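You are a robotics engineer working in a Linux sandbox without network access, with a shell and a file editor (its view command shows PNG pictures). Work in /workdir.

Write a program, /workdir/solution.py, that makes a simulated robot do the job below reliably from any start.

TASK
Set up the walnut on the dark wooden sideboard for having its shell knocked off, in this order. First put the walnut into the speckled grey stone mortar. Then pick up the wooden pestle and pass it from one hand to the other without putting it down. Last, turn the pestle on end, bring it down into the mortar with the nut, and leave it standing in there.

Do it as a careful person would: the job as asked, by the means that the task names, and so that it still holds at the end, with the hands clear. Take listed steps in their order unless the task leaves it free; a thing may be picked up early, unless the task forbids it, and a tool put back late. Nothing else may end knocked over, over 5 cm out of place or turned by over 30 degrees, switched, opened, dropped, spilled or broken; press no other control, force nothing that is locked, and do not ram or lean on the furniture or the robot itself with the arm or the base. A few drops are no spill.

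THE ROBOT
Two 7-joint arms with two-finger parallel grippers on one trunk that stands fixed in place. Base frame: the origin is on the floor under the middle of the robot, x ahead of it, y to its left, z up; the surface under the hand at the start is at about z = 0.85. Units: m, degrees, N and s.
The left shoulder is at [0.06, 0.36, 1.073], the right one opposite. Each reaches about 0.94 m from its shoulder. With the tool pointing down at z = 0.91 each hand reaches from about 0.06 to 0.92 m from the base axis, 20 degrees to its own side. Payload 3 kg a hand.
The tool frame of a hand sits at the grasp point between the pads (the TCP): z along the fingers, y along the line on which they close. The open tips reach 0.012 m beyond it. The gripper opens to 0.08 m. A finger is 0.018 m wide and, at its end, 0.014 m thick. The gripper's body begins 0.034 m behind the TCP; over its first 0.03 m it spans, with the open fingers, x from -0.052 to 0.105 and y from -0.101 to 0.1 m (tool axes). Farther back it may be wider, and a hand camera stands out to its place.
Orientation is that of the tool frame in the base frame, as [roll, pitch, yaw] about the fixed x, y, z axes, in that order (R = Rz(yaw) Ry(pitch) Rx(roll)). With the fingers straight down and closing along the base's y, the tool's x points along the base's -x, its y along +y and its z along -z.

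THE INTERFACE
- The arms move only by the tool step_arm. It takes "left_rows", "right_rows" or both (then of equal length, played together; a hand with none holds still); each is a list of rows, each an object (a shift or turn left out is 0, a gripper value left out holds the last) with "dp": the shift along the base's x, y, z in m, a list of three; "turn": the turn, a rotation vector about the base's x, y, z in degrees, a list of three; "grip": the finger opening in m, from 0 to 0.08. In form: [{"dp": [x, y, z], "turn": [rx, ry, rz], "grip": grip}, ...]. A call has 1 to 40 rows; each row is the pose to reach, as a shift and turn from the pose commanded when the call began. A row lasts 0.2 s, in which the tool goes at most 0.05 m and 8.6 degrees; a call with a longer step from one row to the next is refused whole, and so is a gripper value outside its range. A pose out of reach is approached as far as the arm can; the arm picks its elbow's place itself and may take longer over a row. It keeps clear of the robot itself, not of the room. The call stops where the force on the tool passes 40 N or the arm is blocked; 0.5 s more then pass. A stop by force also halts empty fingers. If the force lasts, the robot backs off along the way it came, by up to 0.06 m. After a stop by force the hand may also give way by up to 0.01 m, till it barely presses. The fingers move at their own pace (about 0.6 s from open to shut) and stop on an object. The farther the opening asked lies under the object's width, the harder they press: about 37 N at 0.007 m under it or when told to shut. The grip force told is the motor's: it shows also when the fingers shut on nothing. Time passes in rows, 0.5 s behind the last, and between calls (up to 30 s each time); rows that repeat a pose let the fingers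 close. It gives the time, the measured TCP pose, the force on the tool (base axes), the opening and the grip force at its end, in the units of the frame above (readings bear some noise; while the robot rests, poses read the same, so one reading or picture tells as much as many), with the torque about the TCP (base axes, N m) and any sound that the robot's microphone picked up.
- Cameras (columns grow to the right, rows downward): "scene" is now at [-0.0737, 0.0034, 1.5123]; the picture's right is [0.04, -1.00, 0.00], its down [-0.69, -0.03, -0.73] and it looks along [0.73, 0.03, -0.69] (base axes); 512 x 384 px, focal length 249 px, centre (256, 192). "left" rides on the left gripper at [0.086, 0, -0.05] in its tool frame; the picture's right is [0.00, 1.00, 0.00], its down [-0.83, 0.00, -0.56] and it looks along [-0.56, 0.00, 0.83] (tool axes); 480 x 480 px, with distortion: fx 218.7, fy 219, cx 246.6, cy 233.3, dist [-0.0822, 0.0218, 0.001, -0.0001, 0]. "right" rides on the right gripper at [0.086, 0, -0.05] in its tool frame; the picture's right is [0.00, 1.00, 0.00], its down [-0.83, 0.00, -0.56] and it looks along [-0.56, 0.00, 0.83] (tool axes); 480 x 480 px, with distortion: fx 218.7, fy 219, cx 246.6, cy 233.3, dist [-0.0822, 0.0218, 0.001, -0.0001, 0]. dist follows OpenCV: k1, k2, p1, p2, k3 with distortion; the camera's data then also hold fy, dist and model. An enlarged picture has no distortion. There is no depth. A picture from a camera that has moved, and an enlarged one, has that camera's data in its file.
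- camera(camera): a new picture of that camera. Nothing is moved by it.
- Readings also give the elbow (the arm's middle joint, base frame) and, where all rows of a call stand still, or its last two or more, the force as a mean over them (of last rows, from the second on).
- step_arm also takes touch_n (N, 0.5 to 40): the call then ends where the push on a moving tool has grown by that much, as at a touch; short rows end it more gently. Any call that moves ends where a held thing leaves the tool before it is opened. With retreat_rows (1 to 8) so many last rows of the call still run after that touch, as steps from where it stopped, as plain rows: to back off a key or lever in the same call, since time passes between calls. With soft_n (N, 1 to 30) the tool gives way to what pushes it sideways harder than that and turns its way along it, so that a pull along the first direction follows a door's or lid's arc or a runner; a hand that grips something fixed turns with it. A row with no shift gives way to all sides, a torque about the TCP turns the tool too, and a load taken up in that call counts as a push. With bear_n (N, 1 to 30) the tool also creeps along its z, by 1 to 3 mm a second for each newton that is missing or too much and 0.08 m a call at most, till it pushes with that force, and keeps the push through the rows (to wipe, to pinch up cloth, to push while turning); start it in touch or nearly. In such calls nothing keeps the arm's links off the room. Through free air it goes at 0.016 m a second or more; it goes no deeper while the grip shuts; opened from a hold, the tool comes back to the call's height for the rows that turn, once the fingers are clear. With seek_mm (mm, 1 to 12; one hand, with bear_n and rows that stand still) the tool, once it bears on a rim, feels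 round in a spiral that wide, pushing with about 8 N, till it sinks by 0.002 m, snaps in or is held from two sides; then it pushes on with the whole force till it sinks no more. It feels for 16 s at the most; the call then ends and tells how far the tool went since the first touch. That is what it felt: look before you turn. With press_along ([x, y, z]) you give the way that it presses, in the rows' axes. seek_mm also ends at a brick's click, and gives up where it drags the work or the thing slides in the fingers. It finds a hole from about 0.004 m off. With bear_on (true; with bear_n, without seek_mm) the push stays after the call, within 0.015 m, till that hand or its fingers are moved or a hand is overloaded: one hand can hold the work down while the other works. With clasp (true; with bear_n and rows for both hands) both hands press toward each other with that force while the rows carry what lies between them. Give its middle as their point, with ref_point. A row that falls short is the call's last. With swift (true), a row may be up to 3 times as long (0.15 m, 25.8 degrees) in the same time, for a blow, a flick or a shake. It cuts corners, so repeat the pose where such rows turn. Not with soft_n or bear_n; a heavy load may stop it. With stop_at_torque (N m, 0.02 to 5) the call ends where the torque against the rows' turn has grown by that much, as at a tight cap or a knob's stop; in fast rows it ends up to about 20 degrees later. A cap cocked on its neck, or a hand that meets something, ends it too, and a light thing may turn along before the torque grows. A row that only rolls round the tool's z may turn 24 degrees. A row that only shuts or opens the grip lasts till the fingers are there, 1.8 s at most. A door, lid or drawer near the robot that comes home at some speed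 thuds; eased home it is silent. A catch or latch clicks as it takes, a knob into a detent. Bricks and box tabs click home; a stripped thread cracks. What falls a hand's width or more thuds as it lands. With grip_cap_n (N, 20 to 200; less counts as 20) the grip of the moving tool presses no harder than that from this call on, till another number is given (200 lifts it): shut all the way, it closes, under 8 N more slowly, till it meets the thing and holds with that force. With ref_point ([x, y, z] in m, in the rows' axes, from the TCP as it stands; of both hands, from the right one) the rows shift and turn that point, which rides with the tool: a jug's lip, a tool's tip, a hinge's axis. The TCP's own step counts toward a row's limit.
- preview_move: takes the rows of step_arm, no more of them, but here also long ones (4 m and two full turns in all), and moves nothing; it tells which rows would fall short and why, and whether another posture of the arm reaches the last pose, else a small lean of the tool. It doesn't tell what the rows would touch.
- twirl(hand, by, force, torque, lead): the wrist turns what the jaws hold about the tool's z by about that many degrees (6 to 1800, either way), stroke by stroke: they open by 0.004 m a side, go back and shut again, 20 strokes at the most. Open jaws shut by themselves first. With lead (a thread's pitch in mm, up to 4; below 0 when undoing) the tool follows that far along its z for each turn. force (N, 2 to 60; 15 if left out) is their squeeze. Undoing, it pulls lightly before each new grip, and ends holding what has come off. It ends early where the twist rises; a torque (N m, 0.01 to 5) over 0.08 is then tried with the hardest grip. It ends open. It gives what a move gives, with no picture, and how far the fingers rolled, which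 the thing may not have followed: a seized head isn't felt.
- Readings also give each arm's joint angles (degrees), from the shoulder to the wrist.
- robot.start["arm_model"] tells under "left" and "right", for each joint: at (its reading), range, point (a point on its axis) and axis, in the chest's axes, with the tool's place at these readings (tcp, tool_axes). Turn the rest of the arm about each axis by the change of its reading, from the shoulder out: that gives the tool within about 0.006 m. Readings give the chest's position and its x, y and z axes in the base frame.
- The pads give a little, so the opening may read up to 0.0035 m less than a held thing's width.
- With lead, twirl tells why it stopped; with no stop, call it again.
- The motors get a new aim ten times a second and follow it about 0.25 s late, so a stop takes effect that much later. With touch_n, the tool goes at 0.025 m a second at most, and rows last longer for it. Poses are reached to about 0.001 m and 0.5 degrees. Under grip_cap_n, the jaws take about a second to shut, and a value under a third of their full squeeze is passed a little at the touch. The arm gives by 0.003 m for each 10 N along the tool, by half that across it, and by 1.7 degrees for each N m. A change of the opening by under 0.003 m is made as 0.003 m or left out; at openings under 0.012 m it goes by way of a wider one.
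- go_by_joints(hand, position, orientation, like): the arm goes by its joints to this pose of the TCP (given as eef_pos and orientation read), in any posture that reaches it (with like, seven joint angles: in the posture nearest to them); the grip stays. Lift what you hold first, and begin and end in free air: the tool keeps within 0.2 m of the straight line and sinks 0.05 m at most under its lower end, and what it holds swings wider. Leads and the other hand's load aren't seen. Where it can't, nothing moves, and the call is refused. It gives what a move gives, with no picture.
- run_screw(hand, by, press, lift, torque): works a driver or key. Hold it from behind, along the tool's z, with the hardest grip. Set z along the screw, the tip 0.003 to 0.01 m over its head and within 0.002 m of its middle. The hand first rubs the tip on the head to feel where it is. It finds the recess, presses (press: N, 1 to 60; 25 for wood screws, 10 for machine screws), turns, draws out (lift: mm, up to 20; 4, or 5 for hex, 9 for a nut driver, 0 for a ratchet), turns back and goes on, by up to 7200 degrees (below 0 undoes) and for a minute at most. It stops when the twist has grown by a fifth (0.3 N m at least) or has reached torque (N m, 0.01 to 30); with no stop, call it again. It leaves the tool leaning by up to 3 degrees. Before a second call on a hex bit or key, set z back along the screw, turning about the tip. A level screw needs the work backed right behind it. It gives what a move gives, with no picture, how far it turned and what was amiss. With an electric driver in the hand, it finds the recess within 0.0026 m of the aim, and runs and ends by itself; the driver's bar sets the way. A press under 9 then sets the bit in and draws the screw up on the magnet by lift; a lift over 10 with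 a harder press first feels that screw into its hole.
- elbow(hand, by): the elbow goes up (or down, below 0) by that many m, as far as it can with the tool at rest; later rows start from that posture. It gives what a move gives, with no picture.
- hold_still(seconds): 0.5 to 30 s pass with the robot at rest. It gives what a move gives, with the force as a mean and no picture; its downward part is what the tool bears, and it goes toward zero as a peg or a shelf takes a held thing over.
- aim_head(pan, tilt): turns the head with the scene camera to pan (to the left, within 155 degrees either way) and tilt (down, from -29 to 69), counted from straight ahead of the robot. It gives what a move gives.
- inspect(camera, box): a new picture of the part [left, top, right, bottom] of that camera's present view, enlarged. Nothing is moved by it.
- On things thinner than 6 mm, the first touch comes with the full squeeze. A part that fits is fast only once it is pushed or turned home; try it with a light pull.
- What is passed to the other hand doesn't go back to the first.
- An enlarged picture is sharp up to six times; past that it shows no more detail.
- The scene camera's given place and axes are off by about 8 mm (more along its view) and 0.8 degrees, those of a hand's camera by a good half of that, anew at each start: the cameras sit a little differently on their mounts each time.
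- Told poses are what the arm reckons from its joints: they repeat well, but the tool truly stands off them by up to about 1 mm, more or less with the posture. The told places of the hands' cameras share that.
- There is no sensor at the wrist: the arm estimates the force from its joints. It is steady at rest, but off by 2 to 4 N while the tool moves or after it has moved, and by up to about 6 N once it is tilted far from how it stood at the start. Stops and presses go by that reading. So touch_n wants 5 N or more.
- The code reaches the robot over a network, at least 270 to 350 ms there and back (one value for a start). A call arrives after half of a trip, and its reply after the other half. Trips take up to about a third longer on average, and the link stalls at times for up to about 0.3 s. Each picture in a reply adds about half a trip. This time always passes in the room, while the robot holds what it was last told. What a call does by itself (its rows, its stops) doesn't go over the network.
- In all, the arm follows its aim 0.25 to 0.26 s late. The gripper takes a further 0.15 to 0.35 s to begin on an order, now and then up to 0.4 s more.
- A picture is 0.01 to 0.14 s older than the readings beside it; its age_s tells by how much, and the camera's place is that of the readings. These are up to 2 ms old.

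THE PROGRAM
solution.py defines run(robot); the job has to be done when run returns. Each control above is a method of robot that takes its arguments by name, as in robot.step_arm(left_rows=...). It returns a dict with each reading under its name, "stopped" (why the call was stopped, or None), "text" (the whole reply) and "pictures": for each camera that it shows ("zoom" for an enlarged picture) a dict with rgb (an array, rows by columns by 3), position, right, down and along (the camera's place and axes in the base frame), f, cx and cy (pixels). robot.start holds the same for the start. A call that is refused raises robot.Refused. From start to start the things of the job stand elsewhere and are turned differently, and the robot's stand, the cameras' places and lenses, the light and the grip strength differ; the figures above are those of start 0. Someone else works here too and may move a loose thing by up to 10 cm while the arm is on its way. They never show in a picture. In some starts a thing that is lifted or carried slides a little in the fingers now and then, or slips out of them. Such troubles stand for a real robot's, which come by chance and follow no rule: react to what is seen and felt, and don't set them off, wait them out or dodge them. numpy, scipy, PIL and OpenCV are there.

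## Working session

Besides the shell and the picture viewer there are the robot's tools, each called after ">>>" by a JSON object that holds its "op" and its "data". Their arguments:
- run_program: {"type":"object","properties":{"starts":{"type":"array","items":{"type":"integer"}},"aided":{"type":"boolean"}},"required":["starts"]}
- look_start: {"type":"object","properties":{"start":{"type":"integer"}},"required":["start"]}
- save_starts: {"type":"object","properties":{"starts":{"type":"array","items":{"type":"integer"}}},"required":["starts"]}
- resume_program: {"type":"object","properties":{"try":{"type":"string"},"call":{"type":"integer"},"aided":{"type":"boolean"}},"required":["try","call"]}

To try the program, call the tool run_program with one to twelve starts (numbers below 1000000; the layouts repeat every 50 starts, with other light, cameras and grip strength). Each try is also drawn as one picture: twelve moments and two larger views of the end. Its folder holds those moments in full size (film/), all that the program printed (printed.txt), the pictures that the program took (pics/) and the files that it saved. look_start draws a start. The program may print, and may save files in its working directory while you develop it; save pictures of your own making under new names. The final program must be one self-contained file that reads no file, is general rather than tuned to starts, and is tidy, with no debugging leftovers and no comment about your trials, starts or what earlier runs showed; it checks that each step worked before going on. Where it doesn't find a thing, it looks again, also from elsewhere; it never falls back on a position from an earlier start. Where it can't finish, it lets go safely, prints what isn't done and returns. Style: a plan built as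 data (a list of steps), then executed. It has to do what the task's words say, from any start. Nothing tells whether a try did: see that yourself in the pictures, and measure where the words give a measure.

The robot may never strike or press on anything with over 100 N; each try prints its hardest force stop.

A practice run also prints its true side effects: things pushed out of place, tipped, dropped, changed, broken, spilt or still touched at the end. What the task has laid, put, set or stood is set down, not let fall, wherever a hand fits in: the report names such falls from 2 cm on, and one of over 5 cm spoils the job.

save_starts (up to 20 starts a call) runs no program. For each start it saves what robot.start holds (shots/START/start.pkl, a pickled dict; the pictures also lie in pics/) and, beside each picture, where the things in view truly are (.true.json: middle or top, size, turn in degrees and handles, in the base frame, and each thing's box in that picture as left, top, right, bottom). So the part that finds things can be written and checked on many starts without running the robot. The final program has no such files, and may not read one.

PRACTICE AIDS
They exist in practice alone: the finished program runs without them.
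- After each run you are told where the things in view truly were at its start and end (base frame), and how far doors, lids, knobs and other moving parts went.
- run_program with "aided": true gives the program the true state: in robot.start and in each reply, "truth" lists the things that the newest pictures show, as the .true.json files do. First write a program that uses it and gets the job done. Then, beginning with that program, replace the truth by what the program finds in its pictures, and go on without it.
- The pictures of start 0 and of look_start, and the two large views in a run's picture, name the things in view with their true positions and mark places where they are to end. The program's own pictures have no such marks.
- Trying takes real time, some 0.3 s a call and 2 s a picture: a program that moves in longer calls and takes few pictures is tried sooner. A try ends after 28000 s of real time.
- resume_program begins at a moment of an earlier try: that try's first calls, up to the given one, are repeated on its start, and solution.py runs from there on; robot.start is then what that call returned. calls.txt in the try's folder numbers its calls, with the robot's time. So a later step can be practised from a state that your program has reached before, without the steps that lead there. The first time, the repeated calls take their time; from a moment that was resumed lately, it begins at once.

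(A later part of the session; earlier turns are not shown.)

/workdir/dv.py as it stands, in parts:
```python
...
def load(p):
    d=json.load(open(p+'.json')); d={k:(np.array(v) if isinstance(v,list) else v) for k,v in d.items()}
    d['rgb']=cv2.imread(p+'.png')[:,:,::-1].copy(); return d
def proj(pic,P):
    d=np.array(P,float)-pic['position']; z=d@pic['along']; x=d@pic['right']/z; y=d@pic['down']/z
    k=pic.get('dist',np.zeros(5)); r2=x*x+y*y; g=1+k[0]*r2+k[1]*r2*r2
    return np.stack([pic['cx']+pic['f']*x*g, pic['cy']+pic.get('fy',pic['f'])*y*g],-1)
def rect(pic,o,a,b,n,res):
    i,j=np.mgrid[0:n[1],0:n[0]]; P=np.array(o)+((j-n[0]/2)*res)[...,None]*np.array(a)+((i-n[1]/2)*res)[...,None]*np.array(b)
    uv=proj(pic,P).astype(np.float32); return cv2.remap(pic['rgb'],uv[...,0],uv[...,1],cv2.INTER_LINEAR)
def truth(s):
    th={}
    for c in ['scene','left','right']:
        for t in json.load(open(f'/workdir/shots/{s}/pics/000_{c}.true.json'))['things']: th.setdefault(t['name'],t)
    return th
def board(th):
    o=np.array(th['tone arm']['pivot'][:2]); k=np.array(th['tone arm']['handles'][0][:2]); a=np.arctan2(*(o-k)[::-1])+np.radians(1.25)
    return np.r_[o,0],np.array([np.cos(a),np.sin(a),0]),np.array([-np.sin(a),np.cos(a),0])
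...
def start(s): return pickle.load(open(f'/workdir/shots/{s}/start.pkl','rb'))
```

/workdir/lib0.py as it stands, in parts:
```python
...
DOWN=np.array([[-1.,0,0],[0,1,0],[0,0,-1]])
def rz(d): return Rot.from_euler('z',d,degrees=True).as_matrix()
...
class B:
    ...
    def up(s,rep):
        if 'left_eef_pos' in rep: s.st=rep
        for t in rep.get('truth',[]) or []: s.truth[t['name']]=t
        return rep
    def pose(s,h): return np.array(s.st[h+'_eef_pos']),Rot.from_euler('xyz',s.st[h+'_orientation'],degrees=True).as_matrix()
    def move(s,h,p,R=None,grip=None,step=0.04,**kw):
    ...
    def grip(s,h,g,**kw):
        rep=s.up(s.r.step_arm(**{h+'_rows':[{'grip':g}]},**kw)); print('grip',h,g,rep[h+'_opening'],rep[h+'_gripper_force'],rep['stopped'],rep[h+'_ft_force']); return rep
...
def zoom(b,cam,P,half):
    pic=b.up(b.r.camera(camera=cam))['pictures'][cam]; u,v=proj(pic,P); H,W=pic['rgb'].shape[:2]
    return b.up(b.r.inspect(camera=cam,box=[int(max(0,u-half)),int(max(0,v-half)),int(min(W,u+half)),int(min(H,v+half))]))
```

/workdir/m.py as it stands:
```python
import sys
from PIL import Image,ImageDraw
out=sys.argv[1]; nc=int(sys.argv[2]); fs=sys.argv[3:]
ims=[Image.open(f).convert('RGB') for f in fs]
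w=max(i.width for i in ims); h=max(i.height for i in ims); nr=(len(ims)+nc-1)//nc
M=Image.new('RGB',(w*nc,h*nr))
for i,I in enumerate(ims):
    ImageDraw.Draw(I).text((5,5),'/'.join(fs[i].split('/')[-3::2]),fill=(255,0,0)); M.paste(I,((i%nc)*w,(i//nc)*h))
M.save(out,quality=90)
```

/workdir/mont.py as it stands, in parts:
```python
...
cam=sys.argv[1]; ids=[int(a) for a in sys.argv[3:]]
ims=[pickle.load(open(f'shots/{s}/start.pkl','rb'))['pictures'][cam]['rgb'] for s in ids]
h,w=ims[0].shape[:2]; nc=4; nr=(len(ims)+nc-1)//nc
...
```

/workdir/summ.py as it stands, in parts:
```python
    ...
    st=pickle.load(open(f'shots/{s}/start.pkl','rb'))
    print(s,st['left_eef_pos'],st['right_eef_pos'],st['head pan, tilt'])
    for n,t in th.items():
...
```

```bash
cd /workdir; ls runs/005_start13; python3 - <<'E'
from dv import *
from scipy.spatial.transform import Rotation as Rot
o=pickle.load(open('runs/005_start13/hand.pkl','rb'))
ims=[]
def grid(im,res,z0):
    H,W=im.shape[:2]
    for k in range(-20,21):
        x=int(W/2+k*0.02/res); cv2.line(im,(x,0),(x,H),(0,0,255) if k else (255,0,0),1); cv2.putText(im,str(k*2),(x+1,H-4),0,0.35,(255,255,0))
        y=int(H/2+(k*0.02-z0)/res); cv2.line(im,(0,y),(W,y),(0,0,255) if k else (255,0,0),1); cv2.putText(im,str(k*2),(1,y-2),0,0.35,(255,255,0))
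    return im
for i,ax,res,z0 in ((3,0,0.0006,-0.13),(4,1,0.0006,-0.13),(6,0,0.0004,-0.06),(5,1,0.0004,-0.06)):
    r=o[i]; R=Rot.from_euler('xyz',r['left_orientation'],degrees=True).as_matrix(); p=np.array(r['left_eef_pos'])
    ims.append(grid(rect(r['pictures']['zoom'],p+z0*R[:,2],R[:,ax],R[:,2],(600,520),res),res,z0))
f=[cv2.resize(o[i]['pictures']['zoom']['rgb'],(520,520)) for i in (0,1)]
cv2.imwrite('v/a.jpg',np.vstack([np.hstack(ims[:2]+f[:1]),np.hstack(ims[2:]+f[1:])])[:,:,::-1])
E
```

```text
calls.txt
film
film.png
hand.pkl
pics
printed.txt
solution.pyTraceback (most recent call last):
  File "<stdin>", line 12, in <module>
KeyError: 'left_orientation'
```

View /workdir/v/a.jpg

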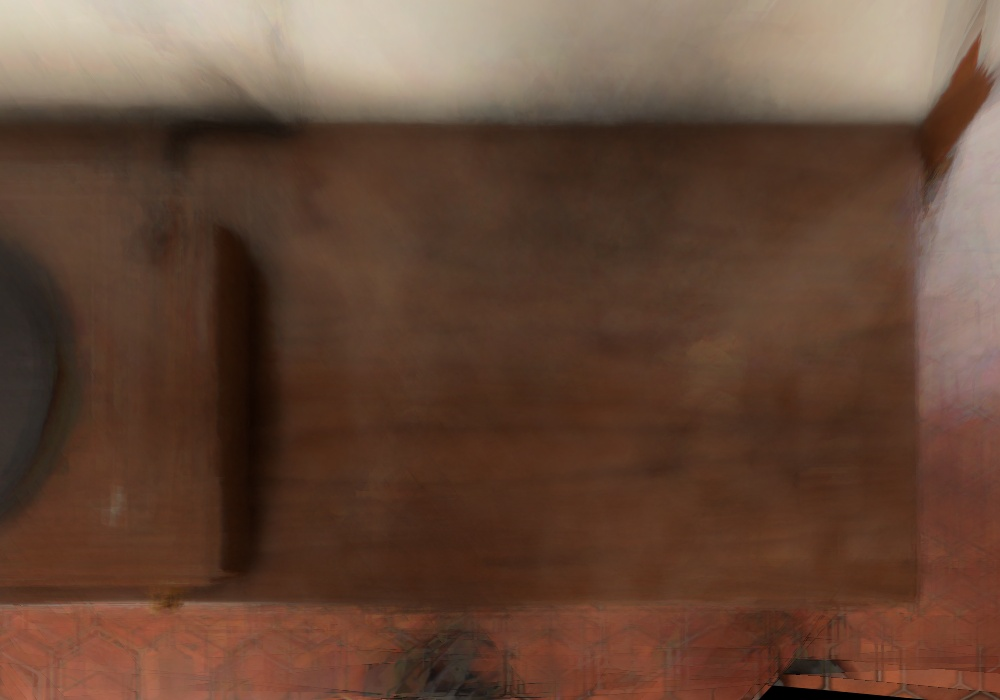

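```bash
cd /workdir; python3 - <<'E'
from dv import *
from lib0 import rz,DOWN
o=pickle.load(open('runs/005_start13/hand.pkl','rb')); print(o[0].keys(),o[0]['text'])
ims=[]
def grid(im,res,z0):
    H,W=im.shape[:2]
    for k in range(-20,21):
        x=int(W/2+k*0.02/res); cv2.line(im,(x,0),(x,H),(0,0,255) if k else (255,0,0),1); cv2.putText(im,str(k*2),(x+1,H-4),0,0.35,(255,255,0))
        y=int(H/2+(k*0.02-z0)/res); cv2.line(im,(0,y),(W,y),(0,0,255) if k else (255,0,0),1); cv2.putText(im,str(k*2),(1,y-2),0,0.35,(255,255,0))
    return im
for i,ax,res,z0,p,R in ((3,0,0.0006,-0.13,[.5,.12,1.12],DOWN),(4,1,0.0006,-0.13,[.5,.06,1.12],rz(-90)@DOWN),(6,0,0.0004,-0.06,[.5,.12,1.17],DOWN),(5,1,0.0004,-0.06,[.5,.06,1.2],rz(-90)@DOWN)):
    ims.append(grid(rect(o[i]['pictures']['zoom'],p+z0*R[:,2],R[:,ax],R[:,2],(600,520),res),res,z0))
f=[cv2.resize(o[i]['pictures']['zoom']['rgb'],(520,520)) for i in (0,1)]
cv2.imwrite('v/b.jpg',np.vstack([np.hstack(ims[:2]+f[:1]),np.hstack(ims[2:]+f[1:])])[:,:,::-1])
E
```

```text
dict_keys(['stopped', 'text', '1.48 times; it has an f, cx and cy of its own', 'truth', 'pictures']) 1.48 times; it has an f, cx and cy of its own
```

View /workdir/v/b.jpg

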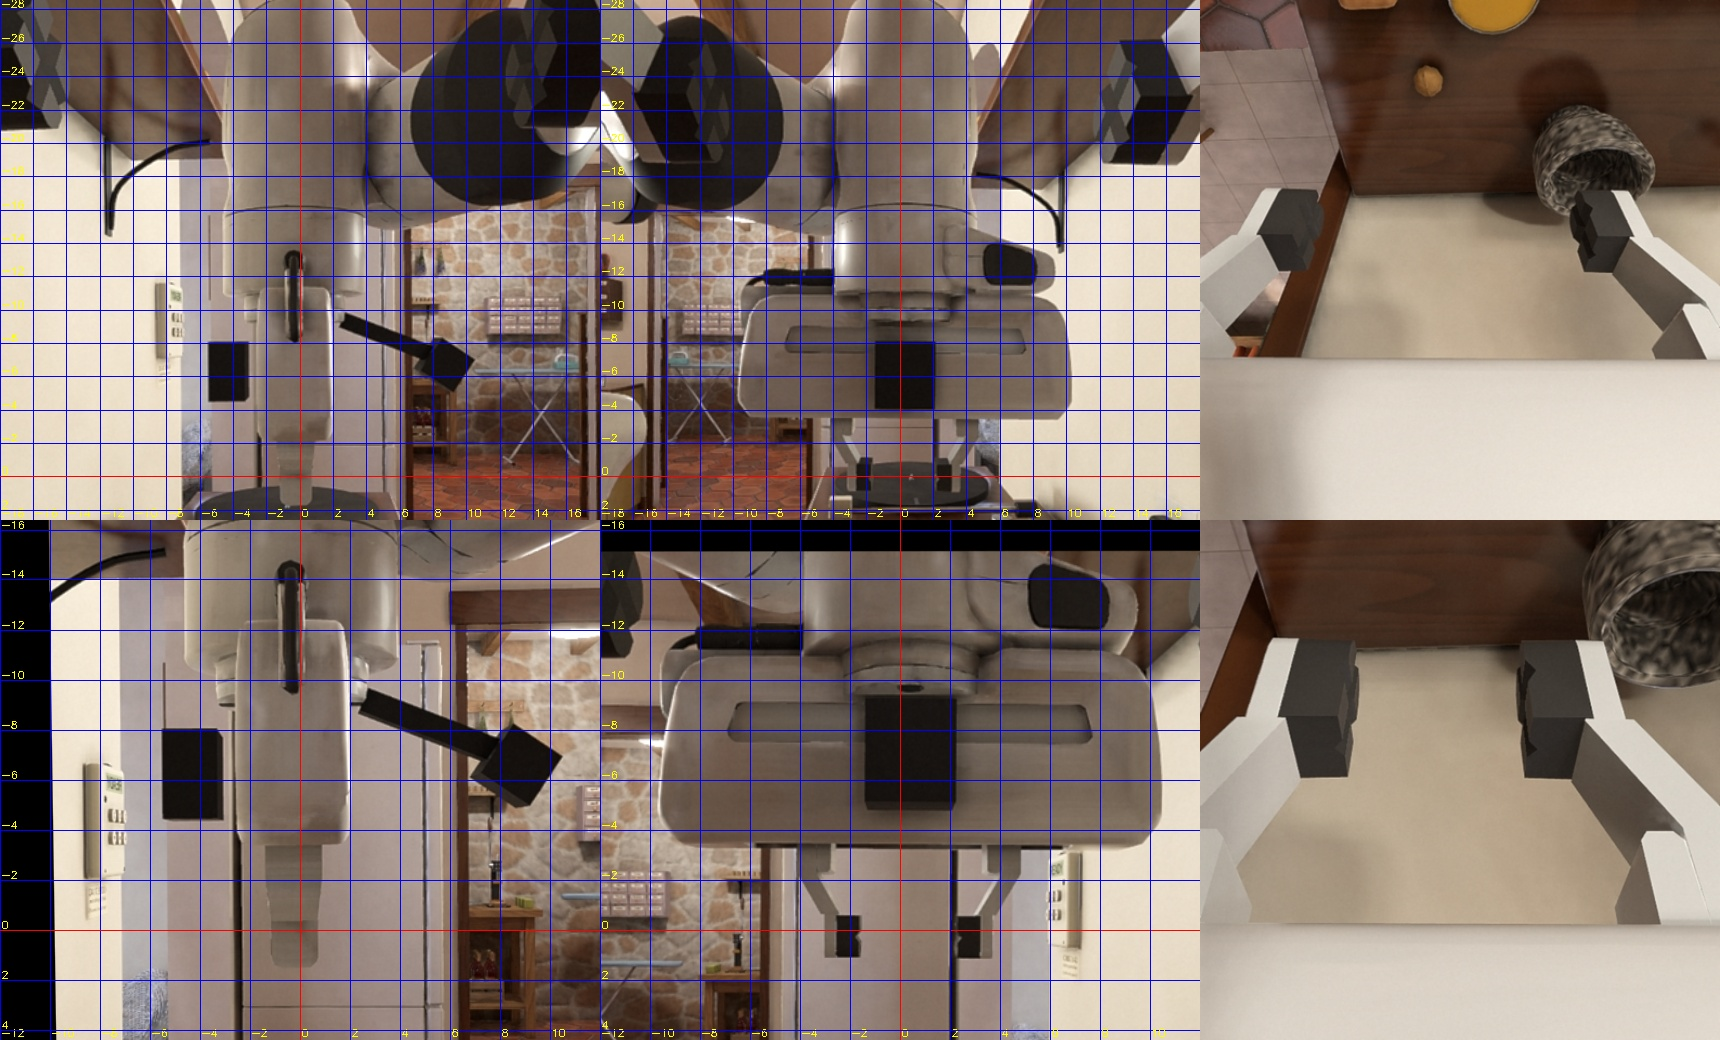

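```bash
cd /workdir
python3 - <<'E'
from dv import *
np.set_printoptions(precision=2,suppress=True,linewidth=200)
S={}; tiles=[]
for s in range(30):
    th=truth(s); o,ex,ey=board(th); st=start(s)
    for c in('left','right','scene'):
        p=st['pictures'][c]; im=cv2.GaussianBlur(p['rgb'].astype(np.float32),(0,0),1.0)+4; H,W=im.shape[:2]
        g=np.array([o+[0,0,.85]+a*ex+b*ey for a in np.arange(-.28,.16,.02) for b in np.arange(-.69,-.08,.02)]); uv=proj(p,g).astype(int); ok=(uv[:,0]>0)&(uv[:,0]<W)&(uv[:,1]>0)&(uv[:,1]<300)
        T=np.median(im[uv[ok,1],uv[ok,0]],0); S.setdefault((c=='scene','tableRGB'),[]).append(T)
        L=np.log(im/T); F=np.stack([L[...,1],L[...,0]-L[...,1],L[...,1]-L[...,2]],-1)
        for n,dz in(('walnut',0),('boxwood pestle',0),('felt polishing block',.022),('beeswax tin',.015),('mortar',0.02)):
            if n not in th: continue
            tt=[t for t in json.load(open(f'shots/{s}/pics/000_{c}.true.json'))['things'] if t['name']==n]
            if not tt: continue
            b=tt[0]['box']; u,v=(b[0]+b[2])//2,(b[1]+b[3])//2; k=8 if n=='mortar' else 1
            if b[0]>2 and b[1]>2 and b[2]<W-3: S.setdefault((c=='scene',n),[]).append(np.median(F[v-k:v+k+1,u-k:u+k+1].reshape(-1,3),0))
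        u,v=proj(p,o+[0,0,.9]+.19*ex-.55*ey).astype(int)
        if 0<u<W: S.setdefault((c=='scene','wall'),[]).append(F[v,u])
        if c=='right' and s in(0,5,6,10,13,17,22,28):
            n=im/T*np.array([1.5,1,0.72]); y=n[...,1]-n[...,2]; gr=(n[...,0]-n[...,2])/(n[...,0]+n[...,2])
            tiles.append(np.vstack([p['rgb'][:330],np.repeat(np.clip(y*160,0,255)[:330,:,None],3,2),np.repeat(np.clip(255-gr*600,0,255)[:330,:,None],3,2)]).astype(np.uint8)[:,130:])
for k,v in sorted(S.items()): print(k,len(v),*np.percentile(v,[0,10,50,90,100],axis=0))
cv2.imwrite('v/a.jpg',np.hstack(tiles[:6])[:,:,::-1])
E
```

```text
Traceback (most recent call last):
  File "<stdin>", line 15, in <module>
KeyError: 'box'
```

View /workdir/v/a.jpg

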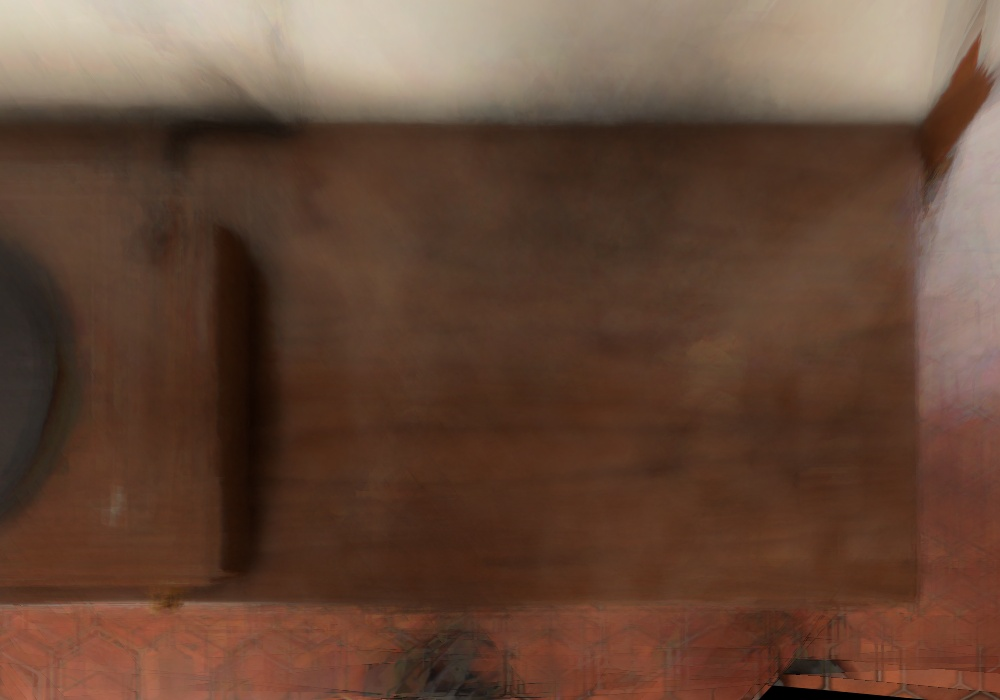

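```bash
cd /workdir; rm v/*; python3 - <<'E'
from dv import *
np.set_printoptions(precision=2,suppress=True,linewidth=200)
S={}; tiles=[]
for s in range(30):
    th=truth(s); o,ex,ey=board(th); st=start(s)
    for c in('left','right','scene'):
        p=st['pictures'][c]; im=cv2.GaussianBlur(p['rgb'].astype(np.float32),(0,0),1.0)+4; H,W=im.shape[:2]
        g=np.array([o+[0,0,.85]+a*ex+b*ey for a in np.arange(-.28,.16,.02) for b in np.arange(-.69,-.08,.02)]); uv=proj(p,g).astype(int); ok=(uv[:,0]>0)&(uv[:,0]<W)&(uv[:,1]>0)&(uv[:,1]<300)
        T=np.median(im[uv[ok,1],uv[ok,0]],0); S.setdefault((c=='scene','tableRGB'),[]).append([T[1],T[0]/T[1],T[2]/T[1]])
        L=np.log(im/T); F=np.stack([L[...,1],L[...,0]-L[...,1],L[...,1]-L[...,2]],-1)
        for n,dz in(('walnut',0),('boxwood pestle',0),('felt polishing block',.022),('beeswax tin',.015),('mortar',0.02)):
            tt=[t for t in json.load(open(f'shots/{s}/pics/000_{c}.true.json'))['things'] if t['name']==n and 'box' in t]
            if not tt: continue
            b=tt[0]['box']; u,v=(b[0]+b[2])//2,(b[1]+b[3])//2; k=8 if n=='mortar' else 1
            if b[0]>2 and b[1]>2 and b[2]<W-3: S.setdefault((c=='scene',n),[]).append(np.median(F[v-k:v+k+1,u-k:u+k+1].reshape(-1,3),0))
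        u,v=proj(p,o+[0,0,.9]+.19*ex-.55*ey).astype(int)
        if 0<u<W: S.setdefault((c=='scene','wall'),[]).append(F[v,u])
        if c=='right' and s in(0,5,6,10,13,17,22,28):
            n=im/T*np.array([1.5,1,0.72]); y=n[...,1]-n[...,2]; gr=(n[...,0]-n[...,2])/(n[...,0]+n[...,2])
            tiles.append(np.vstack([p['rgb'][:330],np.repeat(np.clip(y*160,0,255)[:330,:,None],3,2),np.repeat(np.clip(255-gr*600,0,255)[:330,:,None],3,2)]).astype(np.uint8)[:,150:])
for k,v in sorted(S.items()): print(k,len(v),*np.percentile(v,[0,10,50,90,100],axis=0))
cv2.imwrite('v/a.jpg',np.hstack(tiles[:5])[:,:,::-1])
E
```

```text
(False, 'beeswax tin') 35 [ 0.86 -0.18  0.4 ] [ 0.89 -0.16  0.56] [ 0.96 -0.14  0.69] [ 1.04 -0.09  0.76] [ 1.06 -0.04  0.78]
(False, 'boxwood pestle') 35 [ 0.37 -0.15 -0.02] [ 0.47 -0.1   0.06] [ 0.7  -0.04  0.15] [0.9  0.01 0.26] [1.01 0.05 0.33]
(False, 'felt polishing block') 23 [ 0.63 -0.12  0.12] [ 0.64 -0.09  0.16] [ 0.72 -0.04  0.21] [ 0.89 -0.    0.23] [0.92 0.04 0.25]
(False, 'mortar') 56 [-0.8  -0.32 -0.21] [-0.74 -0.29 -0.19] [-0.63 -0.26 -0.17] [-0.43 -0.23 -0.13] [-0.1  -0.21 -0.1 ]
(False, 'tableRGB') 60 [40.03  1.36  0.64] [46.25  1.47  0.67] [56.49  1.54  0.7 ] [66.69  1.63  0.75] [75.13  1.8   0.81]
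(False, 'wall') 60 [-0.12 -0.37 -0.3 ] [ 0.64 -0.36 -0.24] [ 1.05 -0.33 -0.21] [ 1.17 -0.26 -0.14] [ 1.29 -0.22 -0.11]
(False, 'walnut') 56 [ 0.22 -0.13  0.15] [ 0.46 -0.11  0.18] [ 0.68 -0.08  0.22] [ 0.79 -0.04  0.28] [0.83 0.01 0.34]
(True, 'beeswax tin') 29 [ 0.83 -0.11  0.65] [ 0.85 -0.1   0.66] [ 0.9  -0.07  0.71] [ 0.94 -0.04  0.77] [ 0.97 -0.03  0.83]
(True, 'boxwood pestle') 30 [ 0.29 -0.12  0.03] [ 0.46 -0.06  0.06] [ 0.58 -0.02  0.15] [0.78 0.04 0.23] [0.94 0.07 0.27]
(True, 'felt polishing block') 30 [ 0.75 -0.07  0.17] [ 0.77 -0.05  0.19] [ 0.87 -0.03  0.23] [ 0.94 -0.    0.26] [1.   0.   0.27]
(True, 'mortar') 30 [-0.22 -0.34 -0.25] [-0.06 -0.31 -0.23] [ 0.26 -0.27 -0.19] [ 0.42 -0.22 -0.14] [ 0.53 -0.18 -0.12]
(True, 'tableRGB') 30 [43.76  1.39  0.67] [50.25  1.4   0.69] [55.96  1.49  0.72] [68.2   1.56  0.77] [75.63  1.58  0.78]
(True, 'wall') 30 [ 0.45 -0.33 -0.23] [ 0.72 -0.3  -0.2 ] [ 0.97 -0.28 -0.17] [ 1.09 -0.22 -0.12] [ 1.15 -0.21 -0.09]
(True, 'walnut') 28 [ 0.23 -0.1   0.13] [ 0.42 -0.08  0.16] [ 0.62 -0.05  0.2 ] [ 0.74 -0.02  0.24] [ 0.81 -0.01  0.26]
```

View /workdir/v/a.jpg

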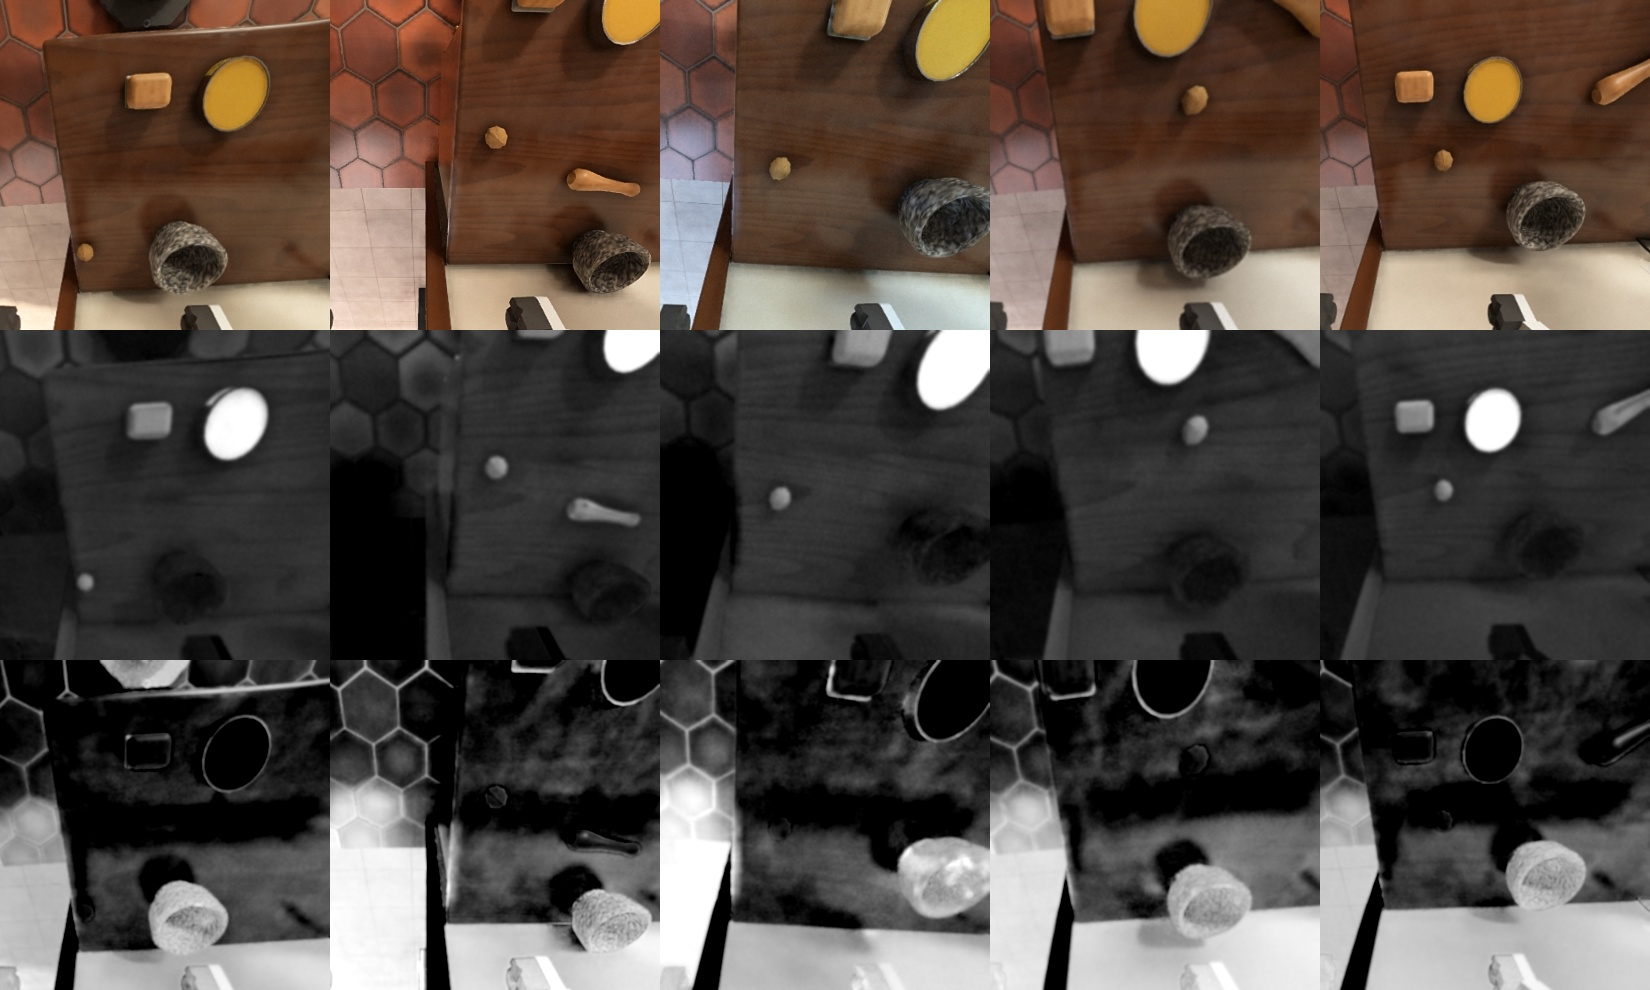

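```bash
cd /workdir
cat lib0.py > solution.py; cat >> solution.py <<'E'
def frame(z,x):
    z=np.array(z,float); z/=np.linalg.norm(z); x=np.array(x,float); x-=z*(x@z); x/=np.linalg.norm(x)
    return np.stack([x,np.cross(z,x),z],1)
def run(robot):
    b=B(robot)
    def T(n): 
        t=b.truth[n]; print('   truth',n,t['centre'],t['yaw'],t['tilt'],t['foot_top_z']); return np.array(t['centre'])
    M=T('mortar'); P=T('boxwood pestle'); W=T('walnut')
    a=np.radians(b.truth['boxwood pestle']['yaw']); d=np.array([np.cos(a),np.sin(a),0])
    R=frame([0,0,-1],d)
    G=P+0.025*d
    b.move('left',G+[0,0,0.15],R,grip=0.06)
    b.move('left',G+[0,0,0.003],R)
    b.grip('left',0.0); T('boxwood pestle')
    b.move('left',G+[0,0,0.15],R); T('boxwood pestle')
    H=np.array([0.5,0.04,1.0]); d=np.array([0,1.,0])
    b.move('right',[0.5,-0.25,1.12],DOWN)
    b.move('left',H,frame([0,0,-1],d)); C=T('boxwood pestle')
    b.up(robot.camera(camera='left'))
    z=np.array([0,1,-1.])/2**.5; RB=frame(z,-d); K=C-0.052*d+[0,0,-0.002]
    b.move('right',K-0.13*z,RB,grip=0.05)
    b.move('right',K-0.06*z,RB,grip=0.05)
    b.up(robot.camera(camera='right'))
    rep=b.move('right',K-0.003*z,RB,step=0.015); print(rep['text'][-330:])
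    b.up(robot.camera(camera='right')); zoom(b,'scene',K,70)
    rep=b.grip('right',0.0); T('boxwood pestle')
    if rep['right_opening']<0.01: return
    b.grip('left',0.06); T('boxwood pestle')
    b.move('left',H+[0,0.02,0.06]); T('boxwood pestle')
    b.move('left',[0.45,0.35,1.2]); T('boxwood pestle')
    b.up(robot.camera(camera='right'))
    R=frame(rz(12)[:,0]+[0,0,-1],[0,0,1])
    b.move('right',[0.5,-0.06,1.08]); 
    b.move('right',[0.58,-0.06,1.1],R); C=T('boxwood pestle')
    b.up(robot.camera(camera='right'))
    off=C-b.pose('right')[0]; print('off',off)
    X=M[:2]-off[:2]*126/52
    b.move('right',[X[0],X[1],1.09],R); T('boxwood pestle')
    b.up(robot.camera(camera='right'))
    b.move('right',[X[0],X[1],1.02],R); T('boxwood pestle')
    b.move('right',[X[0],X[1],0.98],R,step=0.002,touch_n=6); T('boxwood pestle')
    z0=b.pose('right')[0][2]
    for dz in (0.003,0.012,0.03):
        for u in ([0,1],[0,-1]):
            b.move('right',[X[0],X[1],z0+dz],R)
            b.move('right',[X[0]+0.04*u[0],X[1]+0.04*u[1],z0+dz],R,step=0.002,touch_n=5); T('boxwood pestle'); T('mortar')
    b.move('right',[X[0],X[1]+0.015,z0+0.01],R)
    b.move('right',[X[0],X[1]+0.015,0.98],R,step=0.002,touch_n=6); T('boxwood pestle')
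    b.up(robot.camera(camera='right'))
    b.grip('right',0.05); T('boxwood pestle')
    p,R=b.pose('right'); b.move('right',p-0.08*R[:,2]); T('boxwood pestle')
    b.up(robot.hold_still(seconds=3)); T('boxwood pestle')
    b.up(robot.camera(camera='right'))
    zoom(b,'scene',M,42)
E
```

```text
(no output)
```

>>> {"op": "run_program", "data": {"starts": [0], "aided": true}}

```text
start 0: the program crashed; ended at 50 s after 28 calls; force stops 0; side effects: none; picture: runs/006_start0/film.png
truly, at the start (base frame, m): walnut middle [0.741, -0.219, 0.865], turned 8.0 degrees; mortar middle [0.718, -0.035, 0.895], turned -5.0 degrees; boxwood pestle middle [0.463, 0.218, 0.866], turned 52.0 degrees; felt polishing block middle [0.458, -0.127, 0.872], turned -86.0 degrees; tone arm middle [0.557, 0.464, 0.969], turned to 0.0 degrees (shut 0.0, open 48.0); beeswax tin middle [0.461, -0.006, 0.865], turned -86.0 degrees; record player plug middle [0.849, 0.379, 0.97], turned -86.0 degrees; record player knob middle [0.372, 0.46, 0.896], turned to 0.0 degrees (shut 0.0, open 90.0)
truly, at the end (base frame, m): walnut middle [0.741, -0.219, 0.865], turned 8.0 degrees; mortar middle [0.718, -0.035, 0.895], turned -5.0 degrees; boxwood pestle middle [0.608, 0.014, 0.866], turned -108.0 degrees; mortar top [0.718, -0.035, 0.874], turned -5.0 degrees; felt polishing block middle [0.458, -0.127, 0.872], turned -86.0 degrees; beeswax tin middle [0.461, -0.006, 0.865], turned -86.0 degrees; tone arm middle [0.557, 0.464, 0.969], turned to 0.0 degrees (shut 0.0, open 48.0); right sideboard drawer middle [0.574, -0.049, 0.722], slid to 0.0 (shut 0.0, open 0.316); record player knob middle [0.372, 0.46, 0.896], turned to 0.0 degrees (shut 0.0, open 90.0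); record platter middle [0.539, 0.666, 0.945], turned to -0.0 degrees (shut 0.0, open 360.0); record player middle [0.542, 0.621, 0.904], turned -86.0 degrees
truly, parts that move: tone arm turns from 0 (shut) to 48 (open) degrees: 0 at the start, 0 to 0 on the way, 0 at the end; record player knob turns from 0 (shut) to 90 (open) degrees: 0 at the start, 0 to 0 on the way, 0 at the end; middle sideboard drawer slides from 0 (shut) to 316 (open) mm: 0 at the start, 0 to 0 on the way, 0 at the end; right sideboard drawer slides from 0 (shut) to 316 (open) mm: 0 at the start, 0 to 0 on the way, 0 at the end; record platter turns from 0 (shut) to 360 (open) degrees: -0 at the start, -0 to -0 on the way, -0 at the end
.9, 0.1] open 0.0602 q [17.3, -31.3, -12.4, 129.4, -6.1, 81.7, -82.5] t 28.8 []
   truth boxwood pestle [0.5, 0.017, 0.996] 89.0 3 [0.974, 1.017]
move right [ 0.5  -0.06  1.08] err [ 0.     -0.0004  0.0005] 0.1 None F [0.2, -0.1, -0.3] open 0.0253 q [47.7, -9.9, -21.5, 135.1, 54.0, 46.1, -100.8] t 30.7 []
move right [ 0.58 -0.06  1.1 ] err [ 0.0001  0.0006 -0.0005] 0.36 stopped in row 17 (right hand): the held thing left the tool; the commanded pose is now the measured one F [0.1, 2.2, 0.3] open 0.0 q [36.9, -4.0, -9.7, 132.3, -55.6, 13.7, -114.6] t 35.0 []
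   truth boxwood pestle [0.614, 0.011, 0.872] -108.0 123 [0.844, 0.899]
off [ 0.0339  0.0704 -0.2275]
move right [ 0.636 -0.206  1.09 ] err [-0.0002 -0.0002 -0.0005] 0.21 None F [1.8, 1.1, 0.5] open 0.0 q [35.0, -3.7, -24.2, 138.2, -30.5, 0.1, -151.5] t 37.2 []
   truth boxwood pestle [0.608, 0.014, 0.866] -108.0 135 [0.837, 0.895]
move right [ 0.636 -0.206  1.02 ] err [-0.0001 -0.0001  0.0011] 0.13 None F [0.8, 1.5, -0.5] open 0.0 q [53.7, 9.1, -50.2, 132.2, -72.4, -11.2, -108.7] t 39.3 []
   truth boxwood pestle [0.608, 0.014, 0.866] -108.0 135 [0.837, 0.895]
move right [ 0.636 -0.206  0.98 ] err [ 0.0004  0.0005 -0.0004] 0.1 None F [0.2, 1.7, 1.9] open 0.0 q [68.2, 25.0, -66.7, 133.6, -60.7, -25.0, -110.7] t 44.3 []
   truth boxwood pestle [0.608, 0.014, 0.866] -108.0 135 [0.837, 0.895]
move right [ 0.636 -0.206  0.983] err [-0.0003 -0.0002  0.0001] 0.08 None F [-0.1, 2.3, 2.2] open 0.0 q [68.5, 23.9, -67.0, 133.8, -61.5, -24.3, -110.7] t 45.3 []
move right [ 0.636 -0.166  0.983] err [ 0.0001 -0.0003 -0.0001] 0.1 None F [1.1, 2.1, 0.0] open 0.0 q [71.2, 24.0, -64.9, 132.1, -59.8, -20.3, -108.5] t 50.3 []
   truth boxwood pestle [0.608, 0.014, 0.866] -108.0 135 [0.837, 0.895]
Traceback (most recent call last):
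  File "solution.py", line 79, in run
    b.move('right',[X[0]+0.04*u[0],X[1]+0.04*u[1],z0+dz],R,step=0.002,touch_n=5); T('boxwood pestle'); T('mortar')
                                                                                                       ~^^^^^^^^^^
  File "solution.py", line 40, in T
    t=b.truth[n]; print('   truth',n,t['centre'],t['yaw'],t['tilt'],t['foot_top_z']); return np.array(t['centre'])
                                     ~^^^^^^^^^^
KeyError: 'centre'
```

```bash
cd /workdir; head -32 runs/006_start0/printed.txt | cut -c1-230; p=runs/006_start0/pics; python3 m.py v/a.jpg 3 $(ls $p/*.png | sed -n '4,6p;8,9p') $(ls runs/006_start0/film/* | sed -n 8p); ls runs/006_start0/film/
```

```text
   truth mortar [0.718, -0.035, 0.895] -5.0 0 [0.85, 0.94]
   truth boxwood pestle [0.463, 0.218, 0.866] 52.0 2 [0.845, 0.887]
   truth walnut [0.741, -0.219, 0.865] 8.0 0 [0.85, 0.881]
move left [0.478 0.238 1.016] err [-0.0005  0.0002  0.    ] 0.25 None F [0.6, 2.1, 2.2] open 0.0602 q [22.7, -15.2, -6.3, 144.0, -1.9, 51.3, -110.3] t 4.3 []
move left [0.478 0.238 0.869] err [ 0.0004 -0.      0.0004] 0.3 None F [-1.4, 0.4, 2.9] open 0.0602 q [22.8, 3.7, -6.4, 149.8, 1.0, 26.3, -112.3] t 5.9 []
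grip left 0.0 0.0307 37.1 None [-0.9, -0.2, 2.3]
   truth boxwood pestle [0.464, 0.218, 0.866] 53.0 2 [0.845, 0.887]
move left [0.478 0.238 1.016] err [-0.0009 -0.0001 -0.0003] 0.17 None F [-1.5, 0.7, -0.5] open 0.0307 q [22.2, -15.5, -5.7, 144.3, -2.0, 51.0, -110.0] t 9.1 []
   truth boxwood pestle [0.462, 0.218, 1.013] 53.0 2 [0.992, 1.034]
move right [ 0.5  -0.25  1.12] err [-0.0009  0.0001 -0.0007] 0.14 None F [-1.7, 0.4, -0.6] open 0.08 q [11.9, -18.5, 2.0, 131.2, 0.8, 67.1, 13.4] t 10.6 []
move left [0.5  0.04 1.  ] err [-0.0003 -0.0005  0.0001] 0.51 None F [-1.1, 2.6, 0.6] open 0.0304 q [28.7, 4.2, 7.4, 124.4, -0.3, 51.7, -54.0] t 12.6 []
   truth boxwood pestle [0.499, 0.016, 0.997] 90.0 3 [0.975, 1.019]
move right [ 0.499 -0.128  1.087] err [ 0.0002 -0.0004  0.0002] 0.37 None F [0.2, 0.2, 1.5] open 0.0499 q [44.2, -15.5, -26.2, 138.8, 49.1, 50.6, -103.0] t 16.7 []
move right [ 0.499 -0.078  1.037] err [-0.0003 -0.0001 -0.0001] 0.41 None F [0.9, -2.0, 0.6] open 0.0499 q [48.4, -7.2, -23.9, 138.0, 59.0, 44.8, -108.0] t 18.0 []
move right [ 0.499 -0.038  0.997] err [0.0002 0.0003 0.0002] 0.49 None F [0.3, -0.3, 0.5] open 0.0499 q [50.8, 0.6, -21.6, 135.5, 68.4, 41.7, -114.1] t 20.1 []
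ripper_force: 0.0
right_joint angles: [50.8, 0.6, -21.6, 135.5, 68.4, 41.7, -114.1]
right_elbow: [0.1341, -0.3172, 1.3882]
right joints allow a turn about the tool's z of: [230.0, -90.0]
chest position: [-0.0002, 0.0, 1.073]
chest axes: [[1.0, 0.0, 0.0001], [0.0, 1.0, 0.0001], [-0.0001, -0.0001, 1.0]]
head pan, tilt: [2.2, 43.3]
grip right 0.0 0.0253 37.7 None [0.4, -0.2, 0.5]
   truth boxwood pestle [0.5, 0.017, 0.996] 89.0 3 [0.975, 1.018]
grip left 0.06 0.0602 0.1 None [-0.7, 0.2, 1.7]
   truth boxwood pestle [0.5, 0.017, 0.996] 89.0 3 [0.974, 1.018]
move left [0.5  0.06 1.06] err [ 0.0003  0.0006 -0.0002] 0.1 None F [0.9, 0.5, 1.0] open 0.0602 q [27.4, -1.9, 6.6, 122.4, 0.7, 59.7, -56.3] t 26.2 []
   truth boxwood pestle [0.5, 0.017, 0.996] 89.0 3 [0.974, 1.018]
move left [0.45 0.35 1.2 ] err [-0.0001  0.0001  0.001 ] 0.1 None F [-0.8, 0.9, 0.1] open 0.0602 q [17.3, -31.3, -12.4, 129.4, -6.1, 81.7, -82.5] t 28.8 []
   truth boxwood pestle [0.5, 0.017, 0.996] 89.0 3 [0.974, 1.017]
move right [ 0.5  -0.06  1.08] err [ 0.     -0.0004  0.0005] 0.1 None F [0.2, -0.1, -0.3] open 0.0253 q [47.7, -9.9, -21.5, 135.1, 54.0, 46.1, -100.8] t 30.7 []
move right [ 0.58 -0.06  1.1 ] err [ 0.0001  0.0006 -0.0005] 0.36 stopped in row 17 (right hand): the held thing left the tool; the commanded pose is now the measured one F [0.1, 2.2, 0.3] open 0.0 q [36.9, -4.0, -9.7, 132.3, -55.
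00_0s.png
01_6s.png
02_13s.png
03_13s.png
04_18s.png
05_21s.png
06_26s.png
07_35s.png
08_44s.png
09_44s.png
10_50s.png
11_50s.png
```

View /workdir/v/a.jpg

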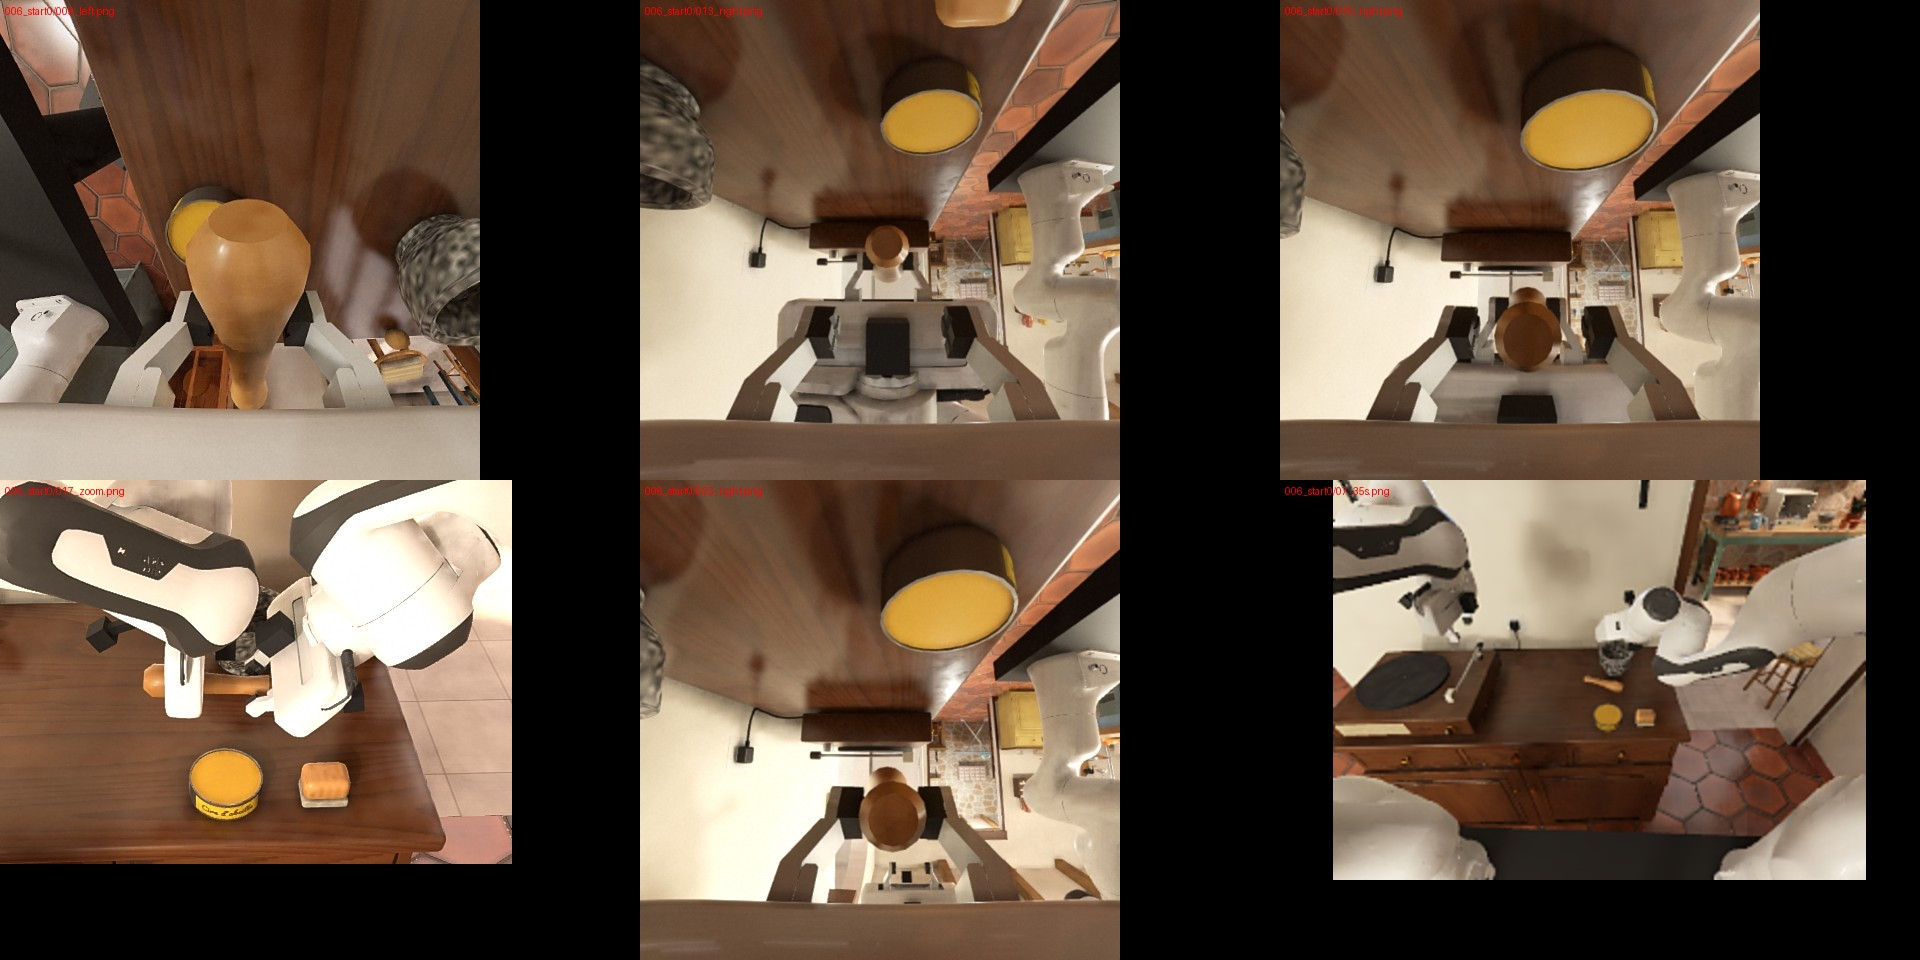

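```bash
cd /workdir; sed -i "s/        for t in rep.get('truth',\[\]) or \[\]: s.truth\[t\['name'\]\]=t/        for t in rep.get('truth',[]) or []:\n            if 'centre' in t: s.truth[t['name']]=t/" lib0.py solution.py
python3 - <<'E'
s=open('solution.py').read()
s=s.replace("""    b.move('right',[0.58,-0.06,1.1],R); C=T('boxwood pestle')
""","""    p0,R0=b.pose('right'); rv=Rot.from_matrix(R@R0.T).as_rotvec()
    for i in range(1,7):
        b.move('right',p0+(np.array([0.58,-0.06,1.1])-p0)*i/6,Rot.from_rotvec(rv*i/6).as_matrix()@R0); C=T('boxwood pestle'); p,Q=b.pose('right'); print('   in hand',np.round((C-p)@Q,4))
    if b.st['right_opening']<0.01: return
""")
open('solution.py','w').write(s)
E
```

```text
(no output)
```

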